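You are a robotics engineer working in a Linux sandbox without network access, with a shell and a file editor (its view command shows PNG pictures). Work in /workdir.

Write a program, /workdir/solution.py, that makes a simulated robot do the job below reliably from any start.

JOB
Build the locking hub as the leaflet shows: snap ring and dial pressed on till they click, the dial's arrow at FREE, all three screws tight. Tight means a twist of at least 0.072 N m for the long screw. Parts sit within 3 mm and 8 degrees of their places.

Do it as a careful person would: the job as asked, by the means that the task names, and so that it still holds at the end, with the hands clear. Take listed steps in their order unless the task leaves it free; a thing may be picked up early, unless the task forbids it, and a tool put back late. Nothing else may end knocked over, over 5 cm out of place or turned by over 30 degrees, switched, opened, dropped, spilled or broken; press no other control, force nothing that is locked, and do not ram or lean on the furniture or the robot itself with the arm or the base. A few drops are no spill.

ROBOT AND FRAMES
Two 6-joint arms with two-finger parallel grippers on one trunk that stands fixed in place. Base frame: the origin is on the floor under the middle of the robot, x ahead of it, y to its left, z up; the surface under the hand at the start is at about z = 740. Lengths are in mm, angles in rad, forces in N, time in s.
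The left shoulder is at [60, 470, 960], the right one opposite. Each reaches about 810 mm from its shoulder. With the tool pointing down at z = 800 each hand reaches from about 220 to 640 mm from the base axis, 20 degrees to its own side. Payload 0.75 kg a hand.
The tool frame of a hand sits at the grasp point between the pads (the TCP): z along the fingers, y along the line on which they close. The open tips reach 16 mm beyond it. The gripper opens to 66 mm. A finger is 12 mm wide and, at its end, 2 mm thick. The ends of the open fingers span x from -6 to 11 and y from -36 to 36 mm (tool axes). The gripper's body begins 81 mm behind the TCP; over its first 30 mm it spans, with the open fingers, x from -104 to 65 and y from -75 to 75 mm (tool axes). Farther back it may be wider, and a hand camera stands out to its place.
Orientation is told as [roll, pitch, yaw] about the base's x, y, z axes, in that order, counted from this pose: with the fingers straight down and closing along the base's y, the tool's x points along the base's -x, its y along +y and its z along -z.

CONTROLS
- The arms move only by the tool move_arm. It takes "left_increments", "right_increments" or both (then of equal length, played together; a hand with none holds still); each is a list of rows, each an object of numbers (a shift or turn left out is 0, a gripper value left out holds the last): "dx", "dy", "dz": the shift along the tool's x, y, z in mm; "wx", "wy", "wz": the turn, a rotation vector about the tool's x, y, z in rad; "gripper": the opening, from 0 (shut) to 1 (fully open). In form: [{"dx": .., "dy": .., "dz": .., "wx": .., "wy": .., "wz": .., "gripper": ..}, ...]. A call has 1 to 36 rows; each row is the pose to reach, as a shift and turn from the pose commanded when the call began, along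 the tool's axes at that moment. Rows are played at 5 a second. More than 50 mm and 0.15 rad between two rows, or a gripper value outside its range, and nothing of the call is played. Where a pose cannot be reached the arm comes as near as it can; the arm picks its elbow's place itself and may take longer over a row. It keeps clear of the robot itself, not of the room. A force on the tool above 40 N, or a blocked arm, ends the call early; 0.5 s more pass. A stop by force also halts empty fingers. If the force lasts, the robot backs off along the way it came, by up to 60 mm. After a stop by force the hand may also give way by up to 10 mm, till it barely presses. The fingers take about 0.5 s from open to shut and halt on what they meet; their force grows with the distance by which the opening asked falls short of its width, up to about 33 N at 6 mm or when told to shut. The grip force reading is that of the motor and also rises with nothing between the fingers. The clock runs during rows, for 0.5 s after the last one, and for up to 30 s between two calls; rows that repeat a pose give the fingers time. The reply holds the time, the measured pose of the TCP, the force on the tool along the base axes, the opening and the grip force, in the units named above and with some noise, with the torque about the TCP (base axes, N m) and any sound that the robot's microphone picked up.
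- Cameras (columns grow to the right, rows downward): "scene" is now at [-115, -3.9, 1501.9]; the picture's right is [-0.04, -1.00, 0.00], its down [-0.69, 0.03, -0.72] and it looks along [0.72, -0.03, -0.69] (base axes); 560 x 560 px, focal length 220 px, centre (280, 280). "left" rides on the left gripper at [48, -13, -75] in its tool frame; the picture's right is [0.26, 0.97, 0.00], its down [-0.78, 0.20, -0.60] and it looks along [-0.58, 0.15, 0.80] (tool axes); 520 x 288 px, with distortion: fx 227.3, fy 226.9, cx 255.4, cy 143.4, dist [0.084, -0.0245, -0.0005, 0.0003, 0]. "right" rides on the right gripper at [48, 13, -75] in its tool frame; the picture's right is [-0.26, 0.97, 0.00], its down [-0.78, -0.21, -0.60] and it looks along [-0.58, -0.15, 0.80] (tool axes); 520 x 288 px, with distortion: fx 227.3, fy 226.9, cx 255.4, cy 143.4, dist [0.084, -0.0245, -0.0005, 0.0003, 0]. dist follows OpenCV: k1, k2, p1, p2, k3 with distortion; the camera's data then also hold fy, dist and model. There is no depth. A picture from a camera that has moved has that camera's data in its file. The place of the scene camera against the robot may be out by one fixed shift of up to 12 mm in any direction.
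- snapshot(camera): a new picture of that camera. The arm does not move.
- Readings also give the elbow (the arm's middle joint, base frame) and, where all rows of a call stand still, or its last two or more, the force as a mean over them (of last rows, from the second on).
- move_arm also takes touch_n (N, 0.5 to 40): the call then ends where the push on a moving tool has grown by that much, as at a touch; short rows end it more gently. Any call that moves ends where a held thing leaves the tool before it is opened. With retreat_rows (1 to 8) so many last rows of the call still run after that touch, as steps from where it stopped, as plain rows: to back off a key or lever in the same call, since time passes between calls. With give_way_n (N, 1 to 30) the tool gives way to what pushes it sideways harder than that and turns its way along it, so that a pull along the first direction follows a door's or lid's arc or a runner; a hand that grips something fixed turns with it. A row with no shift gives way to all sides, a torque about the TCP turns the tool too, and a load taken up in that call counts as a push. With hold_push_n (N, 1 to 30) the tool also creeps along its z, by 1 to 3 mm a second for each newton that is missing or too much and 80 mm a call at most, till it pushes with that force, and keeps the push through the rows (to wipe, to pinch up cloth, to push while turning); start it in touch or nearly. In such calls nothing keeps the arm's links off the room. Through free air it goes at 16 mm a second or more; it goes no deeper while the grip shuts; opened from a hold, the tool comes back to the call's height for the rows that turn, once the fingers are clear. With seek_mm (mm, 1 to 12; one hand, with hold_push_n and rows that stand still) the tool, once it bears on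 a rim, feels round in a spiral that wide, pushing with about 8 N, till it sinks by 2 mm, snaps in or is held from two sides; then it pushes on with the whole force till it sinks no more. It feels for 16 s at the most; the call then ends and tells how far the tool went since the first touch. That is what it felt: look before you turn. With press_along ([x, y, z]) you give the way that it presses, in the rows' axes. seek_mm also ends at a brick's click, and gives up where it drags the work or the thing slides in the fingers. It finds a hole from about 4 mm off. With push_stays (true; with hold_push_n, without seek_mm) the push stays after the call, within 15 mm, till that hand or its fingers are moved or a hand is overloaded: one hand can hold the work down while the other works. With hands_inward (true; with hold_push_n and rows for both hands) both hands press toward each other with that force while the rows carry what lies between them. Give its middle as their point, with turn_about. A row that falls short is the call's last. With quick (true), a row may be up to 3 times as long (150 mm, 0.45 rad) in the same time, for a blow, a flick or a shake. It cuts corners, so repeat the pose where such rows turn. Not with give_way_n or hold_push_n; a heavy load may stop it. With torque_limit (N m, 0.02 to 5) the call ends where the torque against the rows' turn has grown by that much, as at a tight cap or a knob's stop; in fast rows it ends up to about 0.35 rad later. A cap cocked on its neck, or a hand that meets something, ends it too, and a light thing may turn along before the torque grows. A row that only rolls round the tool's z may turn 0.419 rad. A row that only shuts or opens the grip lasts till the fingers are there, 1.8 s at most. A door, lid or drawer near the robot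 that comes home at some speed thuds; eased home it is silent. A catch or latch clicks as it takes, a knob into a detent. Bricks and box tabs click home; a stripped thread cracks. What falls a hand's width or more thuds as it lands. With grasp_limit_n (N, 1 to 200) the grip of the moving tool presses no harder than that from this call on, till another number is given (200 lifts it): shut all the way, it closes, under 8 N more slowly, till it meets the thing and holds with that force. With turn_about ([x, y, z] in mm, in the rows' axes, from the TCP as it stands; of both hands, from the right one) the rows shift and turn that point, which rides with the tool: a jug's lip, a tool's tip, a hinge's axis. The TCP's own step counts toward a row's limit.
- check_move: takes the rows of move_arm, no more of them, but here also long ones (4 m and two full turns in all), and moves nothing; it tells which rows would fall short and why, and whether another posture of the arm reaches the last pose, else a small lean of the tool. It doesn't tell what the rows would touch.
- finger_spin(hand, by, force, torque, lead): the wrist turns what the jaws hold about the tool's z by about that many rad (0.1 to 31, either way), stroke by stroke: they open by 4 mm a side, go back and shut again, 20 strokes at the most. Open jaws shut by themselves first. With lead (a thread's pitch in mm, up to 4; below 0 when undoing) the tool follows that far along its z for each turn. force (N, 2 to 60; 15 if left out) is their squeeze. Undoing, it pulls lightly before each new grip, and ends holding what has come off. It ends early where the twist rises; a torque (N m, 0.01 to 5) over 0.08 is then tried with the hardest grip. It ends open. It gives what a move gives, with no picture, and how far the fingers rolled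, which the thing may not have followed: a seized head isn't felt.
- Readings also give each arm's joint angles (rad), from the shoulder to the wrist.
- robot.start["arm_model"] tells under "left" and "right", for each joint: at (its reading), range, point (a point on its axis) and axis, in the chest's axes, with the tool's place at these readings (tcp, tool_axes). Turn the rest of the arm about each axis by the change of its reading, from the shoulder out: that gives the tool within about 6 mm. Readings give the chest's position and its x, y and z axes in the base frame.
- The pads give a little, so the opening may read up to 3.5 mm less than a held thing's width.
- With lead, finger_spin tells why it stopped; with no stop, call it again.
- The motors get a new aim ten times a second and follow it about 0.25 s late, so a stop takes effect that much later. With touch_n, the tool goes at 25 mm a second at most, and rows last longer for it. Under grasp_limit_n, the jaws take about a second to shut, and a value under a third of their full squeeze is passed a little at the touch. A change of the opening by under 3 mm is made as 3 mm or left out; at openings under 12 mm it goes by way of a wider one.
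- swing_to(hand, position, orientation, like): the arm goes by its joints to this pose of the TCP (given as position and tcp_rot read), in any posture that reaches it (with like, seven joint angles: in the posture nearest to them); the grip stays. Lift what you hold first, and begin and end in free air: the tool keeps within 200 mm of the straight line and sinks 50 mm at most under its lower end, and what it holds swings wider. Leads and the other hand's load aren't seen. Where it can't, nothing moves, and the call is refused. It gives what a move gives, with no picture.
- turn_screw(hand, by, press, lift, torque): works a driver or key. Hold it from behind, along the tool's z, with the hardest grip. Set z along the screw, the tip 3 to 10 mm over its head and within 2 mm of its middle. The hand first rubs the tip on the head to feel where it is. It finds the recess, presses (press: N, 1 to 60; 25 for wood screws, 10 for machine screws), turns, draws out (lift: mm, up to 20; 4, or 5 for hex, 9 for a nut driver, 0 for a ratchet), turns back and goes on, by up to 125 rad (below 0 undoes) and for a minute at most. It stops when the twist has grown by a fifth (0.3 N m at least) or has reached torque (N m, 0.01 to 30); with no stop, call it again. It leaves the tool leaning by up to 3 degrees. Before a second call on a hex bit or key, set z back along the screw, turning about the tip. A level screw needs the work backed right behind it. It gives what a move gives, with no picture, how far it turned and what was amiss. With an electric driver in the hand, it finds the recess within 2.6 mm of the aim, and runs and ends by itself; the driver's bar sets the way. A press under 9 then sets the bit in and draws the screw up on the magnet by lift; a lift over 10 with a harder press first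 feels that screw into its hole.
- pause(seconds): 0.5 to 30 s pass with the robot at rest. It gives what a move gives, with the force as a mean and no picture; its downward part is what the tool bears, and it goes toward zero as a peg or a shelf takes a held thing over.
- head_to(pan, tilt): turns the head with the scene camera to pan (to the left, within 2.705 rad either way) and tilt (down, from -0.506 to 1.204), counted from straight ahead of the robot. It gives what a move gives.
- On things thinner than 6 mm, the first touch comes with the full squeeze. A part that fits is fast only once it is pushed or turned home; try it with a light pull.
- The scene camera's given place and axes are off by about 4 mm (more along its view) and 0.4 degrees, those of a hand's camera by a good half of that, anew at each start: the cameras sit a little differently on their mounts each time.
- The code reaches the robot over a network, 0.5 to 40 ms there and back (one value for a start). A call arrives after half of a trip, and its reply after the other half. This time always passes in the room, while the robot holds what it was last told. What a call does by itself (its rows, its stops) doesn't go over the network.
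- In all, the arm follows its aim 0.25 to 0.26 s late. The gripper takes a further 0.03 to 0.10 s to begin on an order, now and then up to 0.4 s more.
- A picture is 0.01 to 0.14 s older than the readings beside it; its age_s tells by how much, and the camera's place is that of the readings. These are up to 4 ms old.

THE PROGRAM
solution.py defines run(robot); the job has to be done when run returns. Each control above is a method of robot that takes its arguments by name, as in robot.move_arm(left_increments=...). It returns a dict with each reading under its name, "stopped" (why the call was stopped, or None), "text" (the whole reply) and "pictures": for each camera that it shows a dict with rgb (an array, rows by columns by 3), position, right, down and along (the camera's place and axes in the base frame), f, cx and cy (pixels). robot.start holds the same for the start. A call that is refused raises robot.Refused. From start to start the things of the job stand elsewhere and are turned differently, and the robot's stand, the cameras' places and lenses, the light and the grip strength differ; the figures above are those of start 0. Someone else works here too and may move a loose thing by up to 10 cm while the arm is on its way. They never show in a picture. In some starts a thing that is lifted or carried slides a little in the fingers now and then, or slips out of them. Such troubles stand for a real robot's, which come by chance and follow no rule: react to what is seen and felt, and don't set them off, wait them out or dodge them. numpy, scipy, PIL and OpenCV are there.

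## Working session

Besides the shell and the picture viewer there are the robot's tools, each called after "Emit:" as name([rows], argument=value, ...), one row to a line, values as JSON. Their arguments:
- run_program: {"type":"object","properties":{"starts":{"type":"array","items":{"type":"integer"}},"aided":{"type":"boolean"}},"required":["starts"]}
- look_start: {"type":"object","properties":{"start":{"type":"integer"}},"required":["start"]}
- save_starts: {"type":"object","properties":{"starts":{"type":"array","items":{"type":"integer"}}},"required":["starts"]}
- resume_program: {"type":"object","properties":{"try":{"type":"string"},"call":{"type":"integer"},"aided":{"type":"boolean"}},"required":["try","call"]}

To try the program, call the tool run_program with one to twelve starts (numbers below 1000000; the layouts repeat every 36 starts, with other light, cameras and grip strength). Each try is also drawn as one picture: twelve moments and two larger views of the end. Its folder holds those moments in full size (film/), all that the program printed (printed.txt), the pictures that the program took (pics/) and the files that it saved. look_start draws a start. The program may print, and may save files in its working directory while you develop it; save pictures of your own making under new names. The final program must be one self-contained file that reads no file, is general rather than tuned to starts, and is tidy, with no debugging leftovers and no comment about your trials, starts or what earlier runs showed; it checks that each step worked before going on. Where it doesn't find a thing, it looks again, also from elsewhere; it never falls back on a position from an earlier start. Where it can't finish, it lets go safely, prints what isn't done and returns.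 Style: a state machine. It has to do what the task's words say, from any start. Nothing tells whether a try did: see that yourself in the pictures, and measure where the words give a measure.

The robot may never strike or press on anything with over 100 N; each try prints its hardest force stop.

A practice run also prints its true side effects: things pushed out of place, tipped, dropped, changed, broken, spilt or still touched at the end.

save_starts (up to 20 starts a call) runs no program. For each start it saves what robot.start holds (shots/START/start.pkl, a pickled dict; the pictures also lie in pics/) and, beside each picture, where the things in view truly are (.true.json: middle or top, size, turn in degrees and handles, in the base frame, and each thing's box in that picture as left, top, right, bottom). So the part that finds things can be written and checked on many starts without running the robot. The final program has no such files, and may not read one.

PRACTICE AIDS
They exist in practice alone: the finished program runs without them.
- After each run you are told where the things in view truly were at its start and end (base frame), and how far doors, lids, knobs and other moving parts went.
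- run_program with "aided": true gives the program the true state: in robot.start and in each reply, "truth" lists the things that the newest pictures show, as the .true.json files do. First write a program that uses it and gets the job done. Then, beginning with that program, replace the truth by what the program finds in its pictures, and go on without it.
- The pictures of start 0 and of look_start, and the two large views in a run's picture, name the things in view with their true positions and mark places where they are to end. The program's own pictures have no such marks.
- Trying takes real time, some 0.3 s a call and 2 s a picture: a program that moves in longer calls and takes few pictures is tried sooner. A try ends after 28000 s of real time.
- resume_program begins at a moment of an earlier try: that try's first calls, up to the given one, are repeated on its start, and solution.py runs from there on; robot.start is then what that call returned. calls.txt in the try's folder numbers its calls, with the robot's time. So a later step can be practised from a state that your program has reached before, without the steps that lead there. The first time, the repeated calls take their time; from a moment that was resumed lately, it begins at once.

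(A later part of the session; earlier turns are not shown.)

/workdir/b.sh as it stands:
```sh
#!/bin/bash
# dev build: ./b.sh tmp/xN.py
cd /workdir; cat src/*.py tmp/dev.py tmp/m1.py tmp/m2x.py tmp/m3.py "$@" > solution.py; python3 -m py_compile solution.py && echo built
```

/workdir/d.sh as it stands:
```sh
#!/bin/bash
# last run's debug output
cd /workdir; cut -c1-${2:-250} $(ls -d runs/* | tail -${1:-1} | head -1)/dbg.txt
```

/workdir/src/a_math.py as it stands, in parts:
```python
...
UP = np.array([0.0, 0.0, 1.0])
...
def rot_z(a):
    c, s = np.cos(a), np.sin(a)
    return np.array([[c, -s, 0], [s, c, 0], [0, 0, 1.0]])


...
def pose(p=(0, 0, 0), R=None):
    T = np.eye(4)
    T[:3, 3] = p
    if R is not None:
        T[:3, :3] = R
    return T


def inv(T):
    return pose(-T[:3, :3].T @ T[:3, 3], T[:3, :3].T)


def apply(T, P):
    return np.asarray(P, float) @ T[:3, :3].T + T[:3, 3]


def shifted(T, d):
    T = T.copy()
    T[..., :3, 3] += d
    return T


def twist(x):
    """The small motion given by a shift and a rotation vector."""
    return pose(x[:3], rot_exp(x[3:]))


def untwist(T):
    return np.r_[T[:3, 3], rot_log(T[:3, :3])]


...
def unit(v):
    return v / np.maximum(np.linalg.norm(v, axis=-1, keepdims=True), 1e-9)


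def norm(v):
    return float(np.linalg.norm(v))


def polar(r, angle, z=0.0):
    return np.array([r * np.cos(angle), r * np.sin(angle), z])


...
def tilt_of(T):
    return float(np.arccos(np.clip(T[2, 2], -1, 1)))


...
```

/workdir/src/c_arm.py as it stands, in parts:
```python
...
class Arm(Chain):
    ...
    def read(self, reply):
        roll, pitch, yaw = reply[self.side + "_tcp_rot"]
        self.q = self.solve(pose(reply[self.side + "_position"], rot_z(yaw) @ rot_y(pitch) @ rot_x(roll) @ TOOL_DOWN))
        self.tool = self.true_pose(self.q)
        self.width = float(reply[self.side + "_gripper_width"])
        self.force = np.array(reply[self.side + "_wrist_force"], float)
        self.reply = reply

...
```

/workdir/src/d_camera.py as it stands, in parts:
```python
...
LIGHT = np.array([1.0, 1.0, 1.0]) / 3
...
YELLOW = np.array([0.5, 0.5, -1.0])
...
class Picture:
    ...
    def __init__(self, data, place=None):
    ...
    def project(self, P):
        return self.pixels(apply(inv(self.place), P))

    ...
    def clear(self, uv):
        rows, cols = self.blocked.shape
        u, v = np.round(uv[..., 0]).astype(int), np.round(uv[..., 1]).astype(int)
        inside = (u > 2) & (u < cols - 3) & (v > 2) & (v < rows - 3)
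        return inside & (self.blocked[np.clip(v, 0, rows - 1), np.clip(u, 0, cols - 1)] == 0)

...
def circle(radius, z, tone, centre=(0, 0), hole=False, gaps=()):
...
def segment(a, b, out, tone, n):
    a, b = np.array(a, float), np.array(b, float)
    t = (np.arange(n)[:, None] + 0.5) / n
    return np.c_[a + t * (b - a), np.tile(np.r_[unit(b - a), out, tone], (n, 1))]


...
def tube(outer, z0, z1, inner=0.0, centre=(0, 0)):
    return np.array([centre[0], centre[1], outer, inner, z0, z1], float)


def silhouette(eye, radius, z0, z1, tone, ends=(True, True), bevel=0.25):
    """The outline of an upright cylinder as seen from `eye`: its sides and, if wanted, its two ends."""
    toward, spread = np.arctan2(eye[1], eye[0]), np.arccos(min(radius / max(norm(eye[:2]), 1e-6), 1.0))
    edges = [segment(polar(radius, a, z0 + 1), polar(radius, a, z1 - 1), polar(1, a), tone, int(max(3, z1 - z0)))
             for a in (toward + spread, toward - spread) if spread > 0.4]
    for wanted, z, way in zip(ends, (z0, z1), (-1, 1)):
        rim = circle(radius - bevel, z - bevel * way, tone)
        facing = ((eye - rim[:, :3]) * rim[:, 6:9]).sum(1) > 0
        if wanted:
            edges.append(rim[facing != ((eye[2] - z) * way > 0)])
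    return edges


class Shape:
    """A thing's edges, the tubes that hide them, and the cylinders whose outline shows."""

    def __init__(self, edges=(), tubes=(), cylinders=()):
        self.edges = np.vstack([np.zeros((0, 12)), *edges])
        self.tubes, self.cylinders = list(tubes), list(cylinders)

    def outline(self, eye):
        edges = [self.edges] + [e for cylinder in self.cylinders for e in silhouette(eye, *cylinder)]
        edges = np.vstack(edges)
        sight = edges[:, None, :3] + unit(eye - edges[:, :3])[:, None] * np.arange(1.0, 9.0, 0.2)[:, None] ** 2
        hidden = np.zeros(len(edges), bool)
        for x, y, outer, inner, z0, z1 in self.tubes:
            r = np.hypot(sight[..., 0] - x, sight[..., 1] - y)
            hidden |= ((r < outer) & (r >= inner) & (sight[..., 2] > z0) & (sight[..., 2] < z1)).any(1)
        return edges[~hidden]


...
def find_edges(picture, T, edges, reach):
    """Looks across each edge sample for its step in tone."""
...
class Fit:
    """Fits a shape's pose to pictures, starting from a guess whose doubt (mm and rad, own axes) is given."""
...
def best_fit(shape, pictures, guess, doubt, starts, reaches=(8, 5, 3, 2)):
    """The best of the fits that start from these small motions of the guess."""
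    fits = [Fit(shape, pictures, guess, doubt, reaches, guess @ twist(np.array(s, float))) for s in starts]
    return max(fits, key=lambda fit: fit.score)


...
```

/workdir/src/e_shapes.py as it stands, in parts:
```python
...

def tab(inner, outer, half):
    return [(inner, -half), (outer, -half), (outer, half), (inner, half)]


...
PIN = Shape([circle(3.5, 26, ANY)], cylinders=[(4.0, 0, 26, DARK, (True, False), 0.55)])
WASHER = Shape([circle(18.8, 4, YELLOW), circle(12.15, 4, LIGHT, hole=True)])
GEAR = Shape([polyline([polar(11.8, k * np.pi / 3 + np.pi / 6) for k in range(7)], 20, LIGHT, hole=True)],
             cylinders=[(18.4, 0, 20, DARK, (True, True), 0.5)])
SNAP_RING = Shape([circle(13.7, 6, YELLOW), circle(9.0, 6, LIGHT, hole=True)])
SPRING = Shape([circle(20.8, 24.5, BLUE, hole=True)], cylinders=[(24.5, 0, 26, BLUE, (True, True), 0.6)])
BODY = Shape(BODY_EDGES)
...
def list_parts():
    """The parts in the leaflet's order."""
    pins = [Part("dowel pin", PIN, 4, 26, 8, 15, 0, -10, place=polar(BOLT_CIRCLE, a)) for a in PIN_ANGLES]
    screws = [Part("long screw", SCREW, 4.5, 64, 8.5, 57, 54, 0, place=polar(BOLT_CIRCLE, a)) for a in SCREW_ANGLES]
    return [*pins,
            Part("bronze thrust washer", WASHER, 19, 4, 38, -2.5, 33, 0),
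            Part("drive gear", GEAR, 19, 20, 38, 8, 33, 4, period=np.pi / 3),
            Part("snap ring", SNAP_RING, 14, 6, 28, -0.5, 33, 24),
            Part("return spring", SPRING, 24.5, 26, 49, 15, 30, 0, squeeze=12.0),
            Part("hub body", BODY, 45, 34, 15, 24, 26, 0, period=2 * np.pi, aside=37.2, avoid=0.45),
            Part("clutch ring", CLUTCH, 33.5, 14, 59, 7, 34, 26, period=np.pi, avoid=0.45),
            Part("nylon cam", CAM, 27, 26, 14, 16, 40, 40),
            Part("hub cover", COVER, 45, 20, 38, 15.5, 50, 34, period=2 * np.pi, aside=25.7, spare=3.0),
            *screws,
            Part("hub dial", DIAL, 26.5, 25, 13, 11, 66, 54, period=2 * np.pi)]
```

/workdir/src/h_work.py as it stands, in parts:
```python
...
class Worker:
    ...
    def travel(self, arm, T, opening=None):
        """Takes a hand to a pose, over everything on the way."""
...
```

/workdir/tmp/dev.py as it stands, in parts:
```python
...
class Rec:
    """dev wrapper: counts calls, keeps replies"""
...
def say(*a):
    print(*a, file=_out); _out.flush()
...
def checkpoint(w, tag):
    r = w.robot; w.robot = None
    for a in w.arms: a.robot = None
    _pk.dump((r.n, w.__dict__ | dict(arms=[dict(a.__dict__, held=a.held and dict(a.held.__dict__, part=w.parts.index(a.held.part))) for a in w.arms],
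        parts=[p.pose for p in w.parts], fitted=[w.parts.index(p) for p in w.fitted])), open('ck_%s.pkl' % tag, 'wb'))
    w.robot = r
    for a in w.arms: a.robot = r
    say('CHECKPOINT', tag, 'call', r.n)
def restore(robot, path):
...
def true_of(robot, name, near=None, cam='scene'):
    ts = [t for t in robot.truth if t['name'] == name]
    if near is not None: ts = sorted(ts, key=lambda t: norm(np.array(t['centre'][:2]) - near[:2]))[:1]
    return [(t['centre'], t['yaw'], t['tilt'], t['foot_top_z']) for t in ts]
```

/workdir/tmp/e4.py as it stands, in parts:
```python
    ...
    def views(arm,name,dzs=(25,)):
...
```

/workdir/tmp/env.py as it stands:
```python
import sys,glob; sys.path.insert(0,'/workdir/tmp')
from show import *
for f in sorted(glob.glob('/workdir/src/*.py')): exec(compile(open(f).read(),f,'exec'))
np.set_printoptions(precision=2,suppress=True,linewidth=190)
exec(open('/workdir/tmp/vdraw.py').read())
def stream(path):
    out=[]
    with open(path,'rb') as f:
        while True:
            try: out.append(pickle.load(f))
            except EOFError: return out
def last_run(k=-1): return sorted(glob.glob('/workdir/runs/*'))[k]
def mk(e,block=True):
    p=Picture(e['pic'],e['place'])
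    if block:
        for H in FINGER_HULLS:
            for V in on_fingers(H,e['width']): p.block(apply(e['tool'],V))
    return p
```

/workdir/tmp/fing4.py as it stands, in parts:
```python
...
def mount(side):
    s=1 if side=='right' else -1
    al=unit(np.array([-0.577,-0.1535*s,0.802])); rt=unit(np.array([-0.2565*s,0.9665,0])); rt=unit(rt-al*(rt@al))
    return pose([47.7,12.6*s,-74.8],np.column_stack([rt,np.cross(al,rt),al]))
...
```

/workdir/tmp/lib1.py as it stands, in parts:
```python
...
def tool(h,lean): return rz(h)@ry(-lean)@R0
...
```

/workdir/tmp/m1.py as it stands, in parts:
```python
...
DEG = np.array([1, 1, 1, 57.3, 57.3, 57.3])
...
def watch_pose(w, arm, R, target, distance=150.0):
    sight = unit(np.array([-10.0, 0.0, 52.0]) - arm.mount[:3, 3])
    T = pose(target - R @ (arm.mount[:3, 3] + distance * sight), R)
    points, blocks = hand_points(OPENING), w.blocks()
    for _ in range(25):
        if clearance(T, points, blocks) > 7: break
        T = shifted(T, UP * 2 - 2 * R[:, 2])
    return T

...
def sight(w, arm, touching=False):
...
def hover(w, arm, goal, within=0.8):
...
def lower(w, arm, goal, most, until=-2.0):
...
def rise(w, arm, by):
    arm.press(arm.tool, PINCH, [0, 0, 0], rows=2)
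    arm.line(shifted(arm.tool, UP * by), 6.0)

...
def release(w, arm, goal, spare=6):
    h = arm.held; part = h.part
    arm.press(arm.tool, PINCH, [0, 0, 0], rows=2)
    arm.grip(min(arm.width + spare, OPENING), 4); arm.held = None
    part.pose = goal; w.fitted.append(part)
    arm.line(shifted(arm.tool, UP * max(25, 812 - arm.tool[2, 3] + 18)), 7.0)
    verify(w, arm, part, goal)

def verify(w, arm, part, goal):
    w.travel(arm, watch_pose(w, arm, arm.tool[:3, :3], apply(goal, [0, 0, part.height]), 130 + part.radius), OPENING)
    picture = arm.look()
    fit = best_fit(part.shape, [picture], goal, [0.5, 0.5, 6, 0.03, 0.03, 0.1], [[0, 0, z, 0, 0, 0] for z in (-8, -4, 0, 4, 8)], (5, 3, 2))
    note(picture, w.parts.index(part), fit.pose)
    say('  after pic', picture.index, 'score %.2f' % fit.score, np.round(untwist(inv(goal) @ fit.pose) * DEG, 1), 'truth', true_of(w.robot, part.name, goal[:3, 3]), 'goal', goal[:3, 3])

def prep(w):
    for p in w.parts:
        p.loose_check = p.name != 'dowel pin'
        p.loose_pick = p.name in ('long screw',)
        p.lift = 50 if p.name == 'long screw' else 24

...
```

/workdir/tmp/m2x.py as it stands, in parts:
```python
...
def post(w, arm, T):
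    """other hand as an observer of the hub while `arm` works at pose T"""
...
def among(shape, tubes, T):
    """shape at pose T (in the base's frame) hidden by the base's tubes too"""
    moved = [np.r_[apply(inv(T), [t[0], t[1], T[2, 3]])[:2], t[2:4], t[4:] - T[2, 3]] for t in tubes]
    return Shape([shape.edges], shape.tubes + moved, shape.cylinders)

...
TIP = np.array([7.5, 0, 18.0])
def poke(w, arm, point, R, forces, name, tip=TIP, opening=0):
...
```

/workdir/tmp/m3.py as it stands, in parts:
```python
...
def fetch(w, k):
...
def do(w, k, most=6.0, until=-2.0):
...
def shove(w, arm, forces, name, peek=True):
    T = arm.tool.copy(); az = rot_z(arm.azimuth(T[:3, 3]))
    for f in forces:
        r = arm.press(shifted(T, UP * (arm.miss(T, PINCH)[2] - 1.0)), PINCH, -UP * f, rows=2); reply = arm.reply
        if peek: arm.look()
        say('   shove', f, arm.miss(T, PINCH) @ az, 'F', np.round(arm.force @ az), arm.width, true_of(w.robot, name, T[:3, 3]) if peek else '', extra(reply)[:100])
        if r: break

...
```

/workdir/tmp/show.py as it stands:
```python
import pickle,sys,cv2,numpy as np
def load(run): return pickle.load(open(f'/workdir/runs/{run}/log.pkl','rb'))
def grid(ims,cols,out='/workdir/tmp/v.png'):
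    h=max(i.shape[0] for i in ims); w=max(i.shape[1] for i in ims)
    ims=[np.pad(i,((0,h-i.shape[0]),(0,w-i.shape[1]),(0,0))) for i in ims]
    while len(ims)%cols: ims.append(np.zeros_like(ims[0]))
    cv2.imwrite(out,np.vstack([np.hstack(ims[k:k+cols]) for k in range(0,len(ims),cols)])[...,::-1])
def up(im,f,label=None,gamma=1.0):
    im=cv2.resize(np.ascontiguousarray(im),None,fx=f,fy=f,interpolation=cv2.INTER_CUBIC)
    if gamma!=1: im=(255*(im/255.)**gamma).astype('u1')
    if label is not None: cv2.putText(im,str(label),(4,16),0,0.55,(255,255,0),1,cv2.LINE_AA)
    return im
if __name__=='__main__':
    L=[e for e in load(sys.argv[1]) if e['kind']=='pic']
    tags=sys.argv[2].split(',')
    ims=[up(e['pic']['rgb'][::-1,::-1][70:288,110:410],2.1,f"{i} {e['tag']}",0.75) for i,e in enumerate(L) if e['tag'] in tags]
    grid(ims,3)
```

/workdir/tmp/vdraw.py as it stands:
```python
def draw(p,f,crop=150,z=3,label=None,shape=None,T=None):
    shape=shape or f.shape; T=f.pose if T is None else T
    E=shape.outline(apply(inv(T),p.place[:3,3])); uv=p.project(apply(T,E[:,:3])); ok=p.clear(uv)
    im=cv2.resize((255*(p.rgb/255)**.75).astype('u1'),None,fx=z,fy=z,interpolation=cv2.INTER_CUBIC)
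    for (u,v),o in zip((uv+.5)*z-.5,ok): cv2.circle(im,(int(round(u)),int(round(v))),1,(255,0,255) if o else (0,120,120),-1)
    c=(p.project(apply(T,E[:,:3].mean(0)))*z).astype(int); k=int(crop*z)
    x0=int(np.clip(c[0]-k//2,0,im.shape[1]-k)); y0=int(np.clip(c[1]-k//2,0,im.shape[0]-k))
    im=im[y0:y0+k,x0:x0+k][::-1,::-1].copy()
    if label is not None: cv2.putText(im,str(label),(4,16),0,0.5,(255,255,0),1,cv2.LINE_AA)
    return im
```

View /workdir/tmp/v.png

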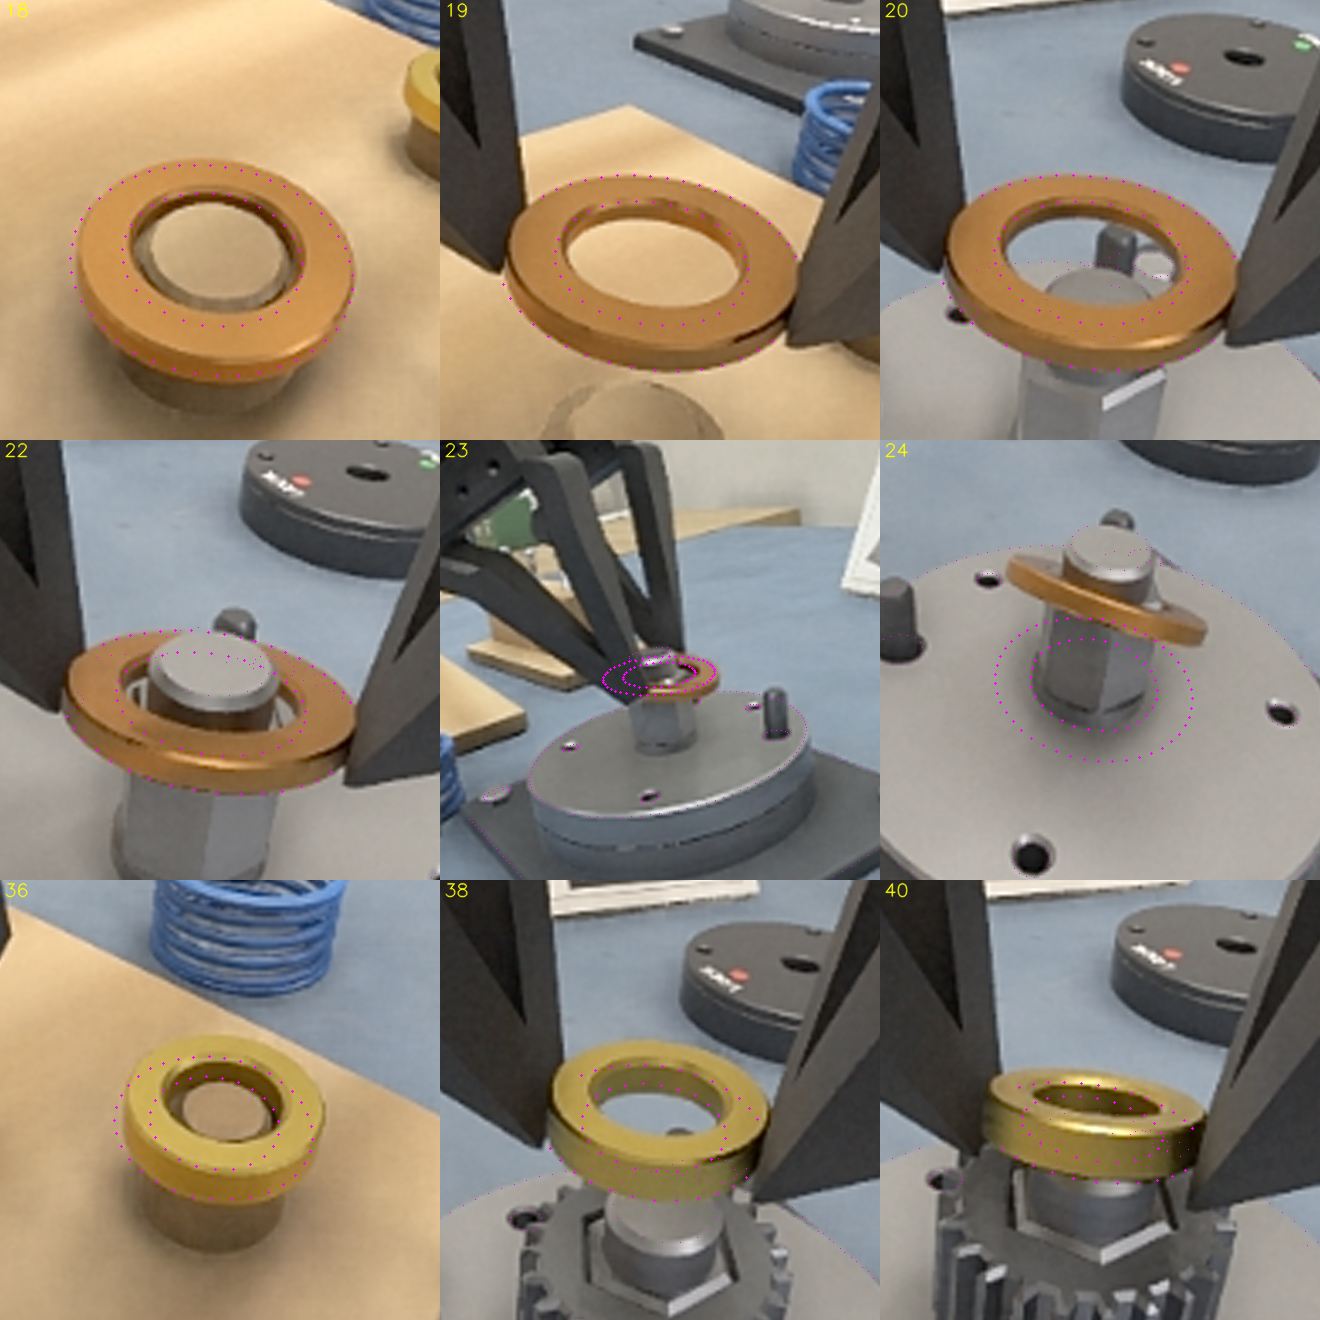

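```bash
cd /workdir
python3 - <<'E'
s=open('src/d_camera.py').read()
a=s.index('def silhouette('); b=s.index('class Shape:')
s=s[:a]+'''def silhouette(eye, radius, z0, z1, tone, ends=(True, True), bevel=0.25):
    """The outline of an upright cylinder as seen from `eye`: its sides and, if wanted, its two ends.

    A radius below zero stands for a bore, whose outline is that of what shows through it.
    """
    toward, spread = np.arctan2(eye[1], eye[0]), np.arccos(np.clip(radius / max(norm(eye[:2]), 1e-6), 0, 1))
    edges = [segment(polar(radius, a, z0 + 1), polar(radius, a, z1 - 1), polar(1, a), tone, int(max(3, z1 - z0)))
             for a in (toward + spread, toward - spread) if spread > 0.4 and radius > 0]
    for wanted, z, way in zip(ends, (z0, z1), (-1, 1)):
        rim = circle(abs(radius - bevel), z - bevel * way, tone, hole=radius < 0)
        facing = ((eye - rim[:, :3]) * rim[:, 6:9]).sum(1) > 0
        if wanted:
            edges.append(rim[facing != ((eye[2] - z) * way > 0)])
    return edges


def crease(eye, radius, z, tone):
    """The half of a top face's rim below which the wall shows. A radius below zero stands for a bore."""
    rim = circle(abs(radius), z, tone, hole=radius < 0)
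    return rim[(unit(eye - rim[:, :3]) * rim[:, 6:9]).sum(1) > 0.15]


'''+s[b:]
s=s.replace('''    def __init__(self, edges=(), tubes=(), cylinders=()):
        self.edges = np.vstack([np.zeros((0, 12)), *edges])
        self.tubes, self.cylinders = list(tubes), list(cylinders)
''','''    def __init__(self, edges=(), tubes=(), cylinders=(), rims=()):
        self.edges = np.vstack([np.zeros((0, 12)), *edges])
        self.tubes, self.cylinders, self.rims = list(tubes), list(cylinders), list(rims)
''').replace("edges = np.vstack(edges)\n        sight","edges = np.vstack(edges + [crease(eye, *rim) for rim in self.rims])\n        sight")
open('src/d_camera.py','w').write(s)
s=open('tmp/m2x.py').read()
s=s.replace("shape.tubes + moved, shape.cylinders)","shape.tubes + moved, shape.cylinders, shape.rims)")
open('tmp/m2x.py','w').write(s)
E
cat > tmp/tune.py <<'E'
# tune.py: fit shape dimensions on logged pictures.  cases = [(run, pic, part index)]
exec(open('/workdir/tmp/env.py').read())
_c={}
def case(run,i,k,adj=(0,0,0,0,0,0)):
    run=glob.glob('/workdir/runs/%03d_*'%run)[0]
    if run not in _c: _c[run]=stream(run+'/pics.pkl'),stream(run+'/fits.pkl')
    P,F=_c[run]; T=[T for j,kk,T in F if j==i and kk==k][-1]
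    p=mk(P[i]); return [p,T@twist(np.array(adj,float))]
def refit(sh,cases,doubt=(3,3,3,.1,.1,.05),starts=((0,0,0),(0,0,2.5),(0,0,-2.5),(2,0,2),(-2,0,2),(0,2,2),(0,-2,2))):
    out=[]
    for c in cases:
        f=best_fit(sh,[c[0]],c[1],doubt,[[*s,0,0,0] for s in starts],(5,3,2)); c[1]=f.pose; out.append(f.score)
    return np.array(out)
def tune(make,x,cases,step=0.25,rounds=3,doubt=(3,3,3,.1,.1,.05)):
    x=np.array(x,float)
    def sc(x): 
        sh=make(*x); return np.mean([Fit(sh,[p],T,doubt,(2,2)).score for p,T in cases])
    for r in range(rounds):
        refit(make(*x),cases,doubt); base=sc(x)
        for k in range(len(x)):
            for d in (step,-step):
                moved=False
                while True:
                    y=x.copy(); y[k]+=d; v=sc(y)
                    if v>base+1e-4: x,base,moved=y,v,True
                    else: break
                if moved: break
        step*=0.6
    print('dims',x,'scores',refit(make(*x),cases,doubt)); return x
def show(sh,cases,crop=130,k=330,cols=4,zc=3):
    ims=[]; z=k/crop
    for p,T in cases:
        im=cv2.resize((255*(p.rgb/255)**.7).astype('u1'),None,fx=z,fy=z,interpolation=cv2.INTER_CUBIC)
        E=sh.outline(apply(inv(T),p.place[:3,3])); uv=p.project(apply(T,E[:,:3])); w=find_edges(p,inv(p.place)@T,E,2); 
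        for (u,v),o,t,wt in zip((uv+.5)*z-.5,p.clear(uv),w[0],w[2]):
            if o: cv2.circle(im,(int(round(u)),int(round(v))),1,(255,0,255) if wt>0 and norm((t+.5)*z-.5-[u,v])<z else (0,255,255),-1)
        c=(p.project(apply(T,[0,0,zc]))*z).astype(int); x0=int(np.clip(c[0]-k//2,0,im.shape[1]-k)); y0=int(np.clip(c[1]-k//2,0,max(0,im.shape[0]-k)))
        ims.append(im[y0:y0+k,x0:x0+k][::-1,::-1].copy())
    return ims
E
cat > tmp/t1.py <<'E'
exec(open('/workdir/tmp/tune.py').read())
def ring(R,h):
    def make(r,bev,bev2,rc,Rc):
        return Shape(tubes=[tube(R-1,0.5,h-0.5,r+0.8)],cylinders=[(R,0,h,YELLOW,(True,True),bev),(-r,0,h,YELLOW+0.5*LIGHT,(True,True),bev2)],rims=[(-rc,h,LIGHT)])
    return make
W=[case(26,i,2) for i in (17,18,19,20)]+[case(20,i,2) for i in (9,10)]
S=[case(26,i,4) for i in (35,36,37,38,39)]
x=tune(ring(19,4),[11.8,.25,.25,12.2,18.5],W); a=show(ring(19,4)(*x),W[:4])
x=tune(ring(14,6),[8.3,.25,.25,9,13.5],S); b=show(ring(14,6)(*x),S[:4],100)
for p,T in W+S: print(T[:3,3],'%.1f'%np.degrees(tilt_of(T)))
grid(a+b,4)
E
python3 tmp/t1.py
```

```text
dims [11.5   0.4   0.59 11.9  18.5 ] scores [0.79 0.82 0.76 0.8  0.77 0.84]
dims [ 8.5   0.25  0.25  9.35 13.5 ] scores [0.78 0.85 0.87 0.84 0.6 ]
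[446.1  283.14 766.88] 0.6
[445.54 281.85 766.19] 0.8
[447.17 281.32 794.92] 1.1
[552.61  36.61 810.21] 4.6
[447.9  284.06 765.98] 0.1
[551.18  36.88 811.25] 0.5
[438.26 211.48 765.6 ] 1.9
[438.35 211.06 764.84] 1.1
[439.68 208.9  791.34] 1.9
[555.5   35.12 815.86] 0.2
[554.09  39.41 814.25] 5.8
```

View /workdir/tmp/v.png

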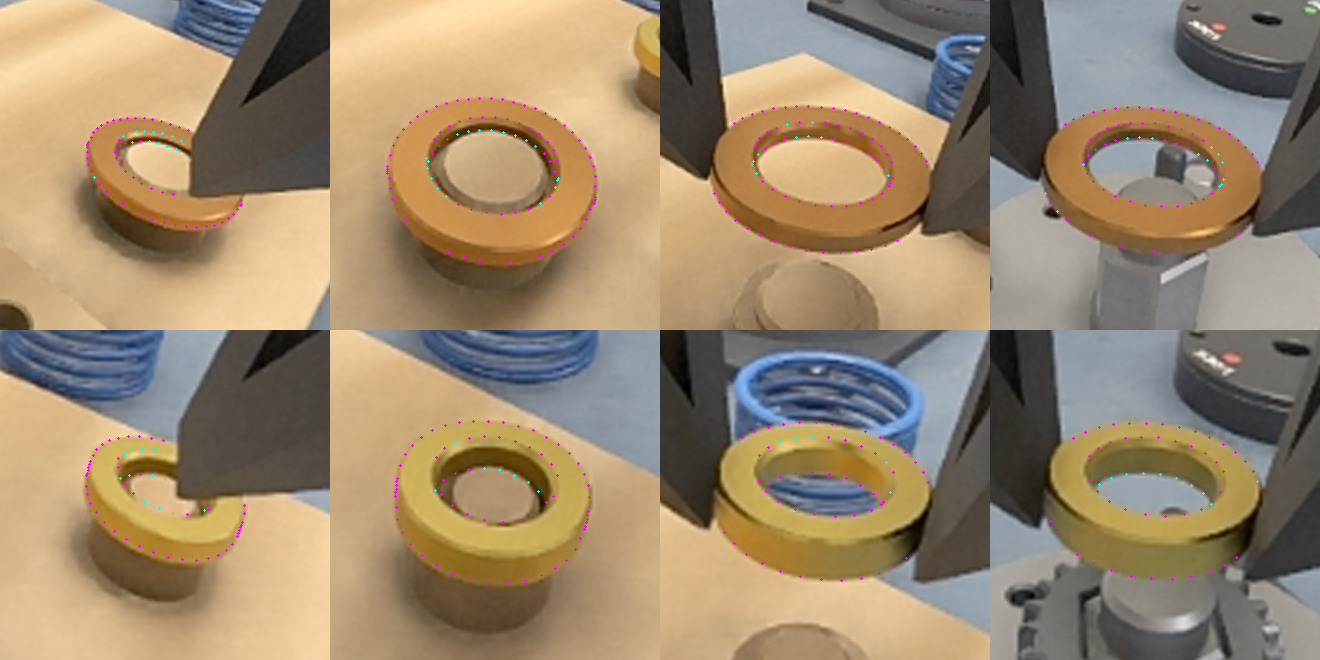

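```bash
cd /workdir && python3 - <<'E'
s=open('src/e_shapes.py').read()
s=s.replace('''WASHER = Shape([circle(18.8, 4, YELLOW), circle(12.15, 4, LIGHT, hole=True)])
''','''WASHER = ring(19.0, 11.5, 4, YELLOW, 0.45, 11.9)
''').replace('''SNAP_RING = Shape([circle(13.7, 6, YELLOW), circle(9.0, 6, LIGHT, hole=True)])
''','''SNAP_RING = ring(14.0, 8.5, 6, YELLOW, 0.25, 9.35)
''').replace('''def tab(inner''','''def ring(outer, inner, height, tone, bevel, mouth):
    return Shape(tubes=[tube(outer - 1, 0.5, height - 0.5, inner + 0.8)], rims=[(-mouth, height, LIGHT)],
                 cylinders=[(outer, 0, height, tone, (True, True), bevel),
                            (-inner, 0, height, tone + 0.5 * LIGHT, (True, True), bevel)])


def tab(inner''')
open('src/e_shapes.py','w').write(s)
s=open('tmp/m1.py').read()
s=s.replace("sight = unit(np.array([-10.0, 0.0, 52.0]) - arm.mount[:3, 3])","sight = unit(np.array([10.0, 0.0, 52.0]) - arm.mount[:3, 3])")
open('tmp/m1.py','w').write(s)
E
cat >> tmp/m3.py <<'E'

def insert(w, arm, turn, most=6.0, until=-2.0, engage=4.0):
    h = arm.held; part = h.part
    home = part.home @ pose(R=rot_z(turn)); gap = part.entry - part.home[2, 3]
    T = shifted(w.base @ home, UP * (gap + 14)) @ inv(h.pose)
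    w.travel(arm, T); post(w, arm, T)
    base = sight(w, arm)
    for attempt in range(4):
        hover(w, arm, base @ home)
        lower(w, arm, base @ home, 3.0, gap - engage - 1)
        base = sight(w, arm)
        off = untwist(inv(base @ home) @ arm.tool @ h.pose)
        say('  engaged?', off * DEG)
        if off[2] < gap - engage / 2 and norm(off[:2]) < 1.6 and norm(off[3:5]) < 0.1: break
        rise(w, arm, 12)
    lower(w, arm, base @ home, most, until)
    return base @ home
E
cat > tmp/x10.py <<'E'
def run(robot):
    robot=Rec(robot); w=restore(robot,'/workdir/runs/026_start9/ck_p3.pkl'); prep(w)
    part=w.parts[4]
    arm, turn = fetch(w, 4)
    goal = insert(w, arm, turn, 6.0)
    checkpoint(w,'i4')
    shove(w, arm, (8, 10, 12, 14), part.name)
    release(w, arm, goal)
    checkpoint(w,'r4')
    top = true_of(robot, part.name, part.pose[:3, 3])[0][3][1]
    poke(w, arm, np.r_[part.pose[:2, 3], top], arm.tool[:3, :3], (0, 8, 15, 20, 24, 28, 32), part.name, TIP, 20)
    verify(w, arm, part, part.pose)
    checkpoint(w, 'p4')
    do(w,5,3.0)
E
./b.sh tmp/x10.py
```

```text
built
```

Emit:
resume_program(try="026_start9", call=243, aided=true)

```text
start 9: the program ran to its end; ended at 360 s after 106 calls; force stops 0; side effects: none; picture: runs/027_start9/film.png
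truly, at the start (base frame, mm): dowel pin middle [529.0, 403.0, 753.0], turned 177.0 degrees; dowel pin middle [682.0, 215.0, 753.0], turned 69.0 degrees; bronze thrust washer middle [436.0, 285.0, 766.0], turned -92.0 degrees; drive gear middle [412.0, 28.0, 750.0], turned -52.0 degrees; return spring middle [472.0, 133.0, 753.0], turned 32.0 degrees; hub body middle [451.0, -184.0, 757.0], turned -75.0 degrees; clutch ring middle [405.0, -306.0, 747.0], turned 58.0 degrees; nylon cam middle [590.0, -383.0, 753.0], turned 74.0 degrees; hub cover middle [661.0, -126.0, 750.0], turned 86.0 degrees; snap ring middle [429.0, 216.0, 767.0], turned -92.0 degrees; long screw middle [597.0, 320.0, 784.0], turned -85.0 degrees; long screw middle [601.0, 280.0, 784.0], turned -85.0 degrees; long screw middle [604.0, 240.0, 784.0], turned -85.0 degrees; hub dial middle [519.0, -293.0, 752.0], turned -135.0 degrees; gear board middle [470.0, 274.0, 753.0], turned -92.0 degrees; long screw holder middle [601.0, 280.0, 766.0], turned -85.0 degrees
truly, at the end (base frame, mm): dowel pin middle [572.0, 62.0, 772.0], turned -134.0 degrees; dowel pin middle [572.0, 8.0, 772.0], turned 33.0 degrees; bronze thrust washer middle [545.0, 34.0, 772.0], turned -88.0 degrees; drive gear middle [545.0, 35.0, 784.0], turned -90.0 degrees; return spring middle [546.0, 33.0, 783.0], turned 40.0 degrees; hub body middle [451.0, -184.0, 757.0], turned -75.0 degrees; clutch ring middle [405.0, -306.0, 747.0], turned 58.0 degrees; nylon cam middle [590.0, -383.0, 753.0], turned 74.0 degrees; hub cover middle [661.0, -126.0, 750.0], turned 86.0 degrees; snap ring middle [545.0, 35.0, 798.0], turned -68.0 degrees; long screw middle [597.0, 320.0, 784.0], turned -85.0 degrees; long screw middle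 [601.0, 280.0, 784.0], turned -85.0 degrees; long screw middle [604.0, 240.0, 784.0], turned -85.0 degrees; hub dial middle [519.0, -293.0, 752.0], turned -135.0 degrees; stubby screwdriver middle [639.0, -283.0, 794.0], turned -83.0 degrees; gear board middle [469.0, 274.0, 753.0], turned -91.0 degrees
```

```bash
cd /workdir && ./d.sh 1 200 | grep -v '^  base'
```

```text
PLAN snap ring left moves 1 2.18 [290.     0.48   0.     2.18] 0.3490658503988659
pick snap ring pic 0 score 0.82 [ 8.16 -5.93  0.28  0.05  0.   -0.  ] at [436.95 209.79 764.28] truth [([428.0, 215.0, 767.0], -92.0, 0, [764.0, 770.0])]
   second pic 1 score 0.83 [ 0.11  1.01  0.84  0.33  0.11 -0.  ] at [437.09 210.79 765.12]
  miss [ 0.34  0.52 -1.04]
  width 27.0 force 27.8 moved [-0.13  0.15  0.07 -0.08  0.    0.31]
  hand pic 2 score 0.86 seen 57 w 27.0 moved [ 0.1 -0.4 -0.1 -1.2 -0.7 -0. ] at [439.4 210.5 789.7] tilt 1.3 yaw -1.8 truth [([430.0, 215.0, 792.0], -92.0, 0, [789.0, 795.0])]
  post right [ 76.61   0.6    0.75 235.  ]
  hand score 0.78 seen 72 w 27.0 moved [-0.2  0.4  0.1  1.1  0.7  0. ] rel [-0.5  2.4 41.9] tilt 2.0 yaw 20.2 truth [([544.0, 37.0, 814.0], -70.0, 1, [811.0, 817.0])]
  hover 0 [-0.13 -0.47  4.22]
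    push 0 lat [-0.78 -1.46] z 33.7 rot [-0.2  0.1 -0.2] F [ 1. -1.  1.] w 27.0 
    push 0 lat [-0.46 -1.16] z 31.2 rot [-0.2  0.  -0.2] F [-1. -0.  1.] w 27.0 
    push 0 lat [-0.39 -0.4 ] z 28.7 rot [-0.2  0.  -0.2] F [-4. -1.  2.] w 27.0 
    push 0 lat [-0.21 -0.24] z 25.9 rot [-0.3  0.1 -0.1] F [-4. -0.  2.] w 27.0 
  hand score 0.81 seen 68 w 27.0 moved [ 0.4 -1.  -0.5 -0.3 -0.1 -0. ] rel [ 0.6 -0.7 26.7] tilt 0.5 yaw 19.9 truth [([545.0, 35.0, 800.0], -70.0, 2, [796.0, 803.0])]
  engaged? [ 0.29 -0.81  2.71 -0.51  0.06 -0.06]
    push 0 lat [ 0.86 -0.12] z 26.3 rot [-0.5 -0.1 -0.1] F [-4. -0.  4.] w 27.0 
    push 3 lat [ 0.86 -0.08] z 26.2 rot [-0.4 -0.2 -0.2] F [ 0. -1.  4.] w 27.0 
    push 6 lat [0.94 0.12] z 25.7 rot [-0.5 -0.2 -0.1] F [ 2. -0.  8.] w 27.0 
CHECKPOINT i4 call 274
   shove 8 [ 0.02  0.05 -0.  ] F [ 0.  1. 10.] 27.0 [([545.0, 35.0, 799.0], -70.0, 1, [795.0, 802.0])] 
   shove 10 [ 0.19  0.06 -0.19] F [ 0.  0. 12.] 27.0 [([545.0, 35.0, 799.0], -69.0, 0, [795.0, 802.0])] 
   shove 12 [ 0.19 -0.07 -0.59] F [-5. -0. 15.] 27.0 [([545.0, 35.0, 799.0], -68.0, 0, [795.0, 802.0])] 
   shove 14 [ 0.02  0.08 -1.03] F [-4.  0. 17.] 27.0 [([545.0, 35.0, 799.0], -67.0, 0, [795.0, 802.0])] 
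  after score 0.68 rel [ 0.3 -0.1 26.   1.1 -0.6 20. ] truth [([545.0, 35.0, 799.0], -67.0, 0, [796.0, 802.0])]
CHECKPOINT r4 call 288
   poke 0 [-0.14 -0.04 -0.42] F [-2.  0.  3.] [([545.0, 35.0, 799.0], -67.0, 1, [796.0, 802.0])] 
   poke 8 [-0.02  0.   -0.76] F [-3.  1. 11.] [([545.0, 35.0, 799.0], -68.0, 1, [795.0, 802.0])] 
   poke 15 [-0.13  0.11 -1.7 ] F [-7. -0. 20.] [([545.0, 35.0, 798.0], -68.0, 4, [794.0, 802.0])] 
   poke 20 [-0.33  0.16 -1.96] F [-3.  0. 27.] [([545.0, 35.0, 798.0], -68.0, 1, [794.0, 801.0])] heard: snap
   poke 24 [-0.4   0.24 -1.76] F [-9.  1. 26.] [([545.0, 35.0, 798.0], -68.0, 1, [794.0, 801.0])] 
   poke 28 [-0.47  0.35 -1.78] F [-8. -0. 32.] [([545.0, 35.0, 798.0], -68.0, 1, [794.0, 801.0])] 
   poke 32 [-0.38  0.41 -1.87] F [-0.  1. 40.] [([545.0, 35.0, 798.0], -68.0, 1, [794.0, 801.0])] 
  after score 0.68 rel [ 0.  -0.1 25.1  1.3 -0.1 19.9] truth [([545.0, 35.0, 798.0], -68.0, 0, [795.0, 801.0])]
CHECKPOINT p4 call 311
PLAN return spring left moves 1 2.18 [180.     0.48   0.     2.18] 2.2689280275926285
pick return spring pic 22 score 0.60 [-8.52 -4.99  0.47 -0.03  0.04 -0.  ] at [480.75 128.42 740.47] truth [([472.0, 133.0, 753.0], 32.0, 0, [740.0, 766.0])]
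   second pic 23 score 0.53 [ 1.4  -0.48  0.66  0.12  0.17  0.  ] at [480.41 129.86 741.13]
  miss [-0.18 -0.1  -0.29]
  width 48.6 force 10.4 moved [-1.21 -0.3   0.23  0.13 -0.34 -0.32]
  hand pic 24 score 0.55 seen 149 w 48.6 moved [-0.5  0.  -2.3 -0.1 -3.4  0. ] at [480.1 129.4 761. ] tilt 3.4 yaw 122.0 truth [([472.0, 132.0, 775.0], 32.0, 0, [762.0, 788.0])]
CHECKPOINT h5 call 323
  post right [ 75.38   0.4    0.75 235.  ]
  hand score 0.48 seen 236 w 48.6 moved [ 1.6 -0.4  1.3  0.  -0.2 -0. ] rel [-0.2  3.2 43.8] tilt 0.5 yaw 130.2 truth [([545.0, 37.0, 826.0], 40.0, 3, [812.0, 841.0])]
  hover 0 [-0.77 -0.07  3.55]
    push 0 lat [ 1.24 -0.36] z 30.0 rot [-0.1 -0.1  0. ] F [ 0. -0.  2.] w 48.6 
    push 0 lat [ 1.38 -1.2 ] z 27.3 rot [-0.2 -0.3 -0. ] F [ 1. -0.  2.] w 48.6 
    push 0 lat [ 1.27 -1.09] z 24.3 rot [-0.1 -0.2  0.1] F [-2.  0.  2.] w 48.6 
  hand score 0.51 seen 243 w 48.6 moved [ 0.5 -0.1 -0.2  0.2 -0.9  0. ] rel [ 0.4 -1.3 25.4] tilt 0.7 yaw 130.2 truth [([545.0, 33.0, 808.0], 40.0, 4, [793.0, 823.0])]
  engaged? [-1.23  0.57 25.38  0.13 -0.71  0.17]
    push 0 lat [ 1.6  -1.13] z 20.2 rot [-0.1  0.  -0.1] F [10.  0. -3.] w 48.6 
    push 0 lat [ 1.03 -1.44] z 17.0 rot [-0.3 -0.1  0.2] F [-2.  1.  2.] w 48.6 
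    push 0 lat [ 0.93 -1.46] z 13.8 rot [-0.4  0.1  0.1] F [-1.  0.  3.] w 48.6 
    push 0 lat [ 1.32 -1.35] z 10.3 rot [-0.4  0.   0.2] F [-1.  0.  2.] w 48.6 
    push 0 lat [ 1.65 -1.03] z 7.0 rot [-0.4  0.   0.2] F [ 0. -0.  1.] w 48.6 
    push 0 lat [ 1.75 -1.06] z 3.6 rot [-0.4 -0.1  0.3] F [-0. -0.  2.] w 48.6 
    push 0 lat [ 1.78 -0.77] z 0.1 rot [-0.3 -0.2  0.1] F [ 0. -0.  2.] w 48.6 
    push 0 lat [ 2.57 -0.3 ] z -0.2 rot [-0.3 -0.5  0.1] F [-3.  1.  6.] w 48.6 
    push 3 lat [ 2.89 -0.66] z -0.7 rot [-0.3 -0.6  0.3] F [-0.  1.  6.] w 48.6 
CHECKPOINT i5 call 343
  after score 0.64 rel [  0.5  -1.5   0.2   0.8   0.2 135.6] truth [([546.0, 33.0, 783.0], 40.0, 0, [770.0, 796.0])]
CHECKPOINT p5 call 349
```

```bash
cd /workdir
sed -i 's/Part("hub body", BODY, 45, 34, 15, 24, 26, 0,/Part("hub body", BODY, 45, 34, 15, 22, 15, 0,/; s/SNAP_RING, 14, 6, 28, -0.5, 33, 24/SNAP_RING, 14, 6, 28, -0.5, 33, 25/; s/PIN, 4, 26, 8, 15, 0, -10,/PIN, 4, 26, 8, 15, 0, -11,/' src/e_shapes.py
python3 - <<'E'
s=open('/workdir/tmp/m3.py').read()
s=s.replace("    T = shifted(w.base @ home, UP * (gap + 14)) @ inv(h.pose)\n    w.travel(arm, T); post(w, arm, T)\n    base = sight(w, arm)\n    for attempt in range(4):\n        hover(w, arm, base @ home)\n        lower(w, arm, base @ home, 3.0, gap - engage - 1)",
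"    T = shifted(w.base @ home, UP * (gap + (26 if part.name == 'hub body' else 14))) @ inv(h.pose)\n    w.travel(arm, T); post(w, arm, T)\n    base = sight(w, arm)\n    for attempt in range(4):\n        hover(w, arm, base @ home)\n        lower(w, arm, base @ home, 3.0, gap - engage - 1)")
open('/workdir/tmp/m3.py','w').write(s)
E
cat > tmp/x10.py <<'E'
def run(robot):
    robot=Rec(robot); w=restore(robot,'/workdir/runs/027_start9/ck_p5.pkl'); prep(w)
    do(w,6,3.0)
    do(w,7,3.0,-12)
E
./b.sh tmp/x10.py
```

```text
built
```

Emit:
resume_program(try="027_start9", call=349, aided=true)

```text
start 9: the program ran to its end; ended at 528 s after 182 calls; force stops 0; side effects: none; picture: runs/028_start9/film.png
truly, at the start (base frame, mm): dowel pin middle [529.0, 403.0, 753.0], turned 177.0 degrees; dowel pin middle [682.0, 215.0, 753.0], turned 69.0 degrees; bronze thrust washer middle [436.0, 285.0, 766.0], turned -92.0 degrees; drive gear middle [412.0, 28.0, 750.0], turned -52.0 degrees; return spring middle [472.0, 133.0, 753.0], turned 32.0 degrees; hub body middle [451.0, -184.0, 757.0], turned -75.0 degrees; clutch ring middle [405.0, -306.0, 747.0], turned 58.0 degrees; nylon cam middle [590.0, -383.0, 753.0], turned 74.0 degrees; hub cover middle [661.0, -126.0, 750.0], turned 86.0 degrees; snap ring middle [429.0, 216.0, 767.0], turned -92.0 degrees; long screw middle [597.0, 320.0, 784.0], turned -85.0 degrees; long screw middle [601.0, 280.0, 784.0], turned -85.0 degrees; long screw middle [604.0, 240.0, 784.0], turned -85.0 degrees; hub dial middle [519.0, -293.0, 752.0], turned -135.0 degrees; gear board middle [470.0, 274.0, 753.0], turned -92.0 degrees; long screw holder middle [601.0, 280.0, 766.0], turned -85.0 degrees
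truly, at the end (base frame, mm): return spring middle [547.0, 36.0, 783.0], turned 40.0 degrees; hub body middle [545.0, 34.0, 787.0], turned -89.0 degrees; clutch ring middle [545.0, 34.0, 803.0], turned 91.0 degrees; nylon cam middle [590.0, -383.0, 753.0], turned 74.0 degrees; hub cover middle [661.0, -126.0, 750.0], turned 86.0 degrees; snap ring middle [545.0, 35.0, 798.0], turned -69.0 degrees; hub dial middle [519.0, -293.0, 752.0], turned -135.0 degrees; gear board middle [469.0, 274.0, 753.0], turned -91.0 degrees; long screw holder middle [601.0, 280.0, 766.0], turned -85.0 degrees; stubby screwdriver middle [639.0, -283.0, 794.0], turned -83.0 degrees; screwdriver holder middle [637.0, -279.0, 760.0], turned -77.0 degrees; hub leaflet middle [876.0, -2.0, 873.0], turned -95.0 degrees
```

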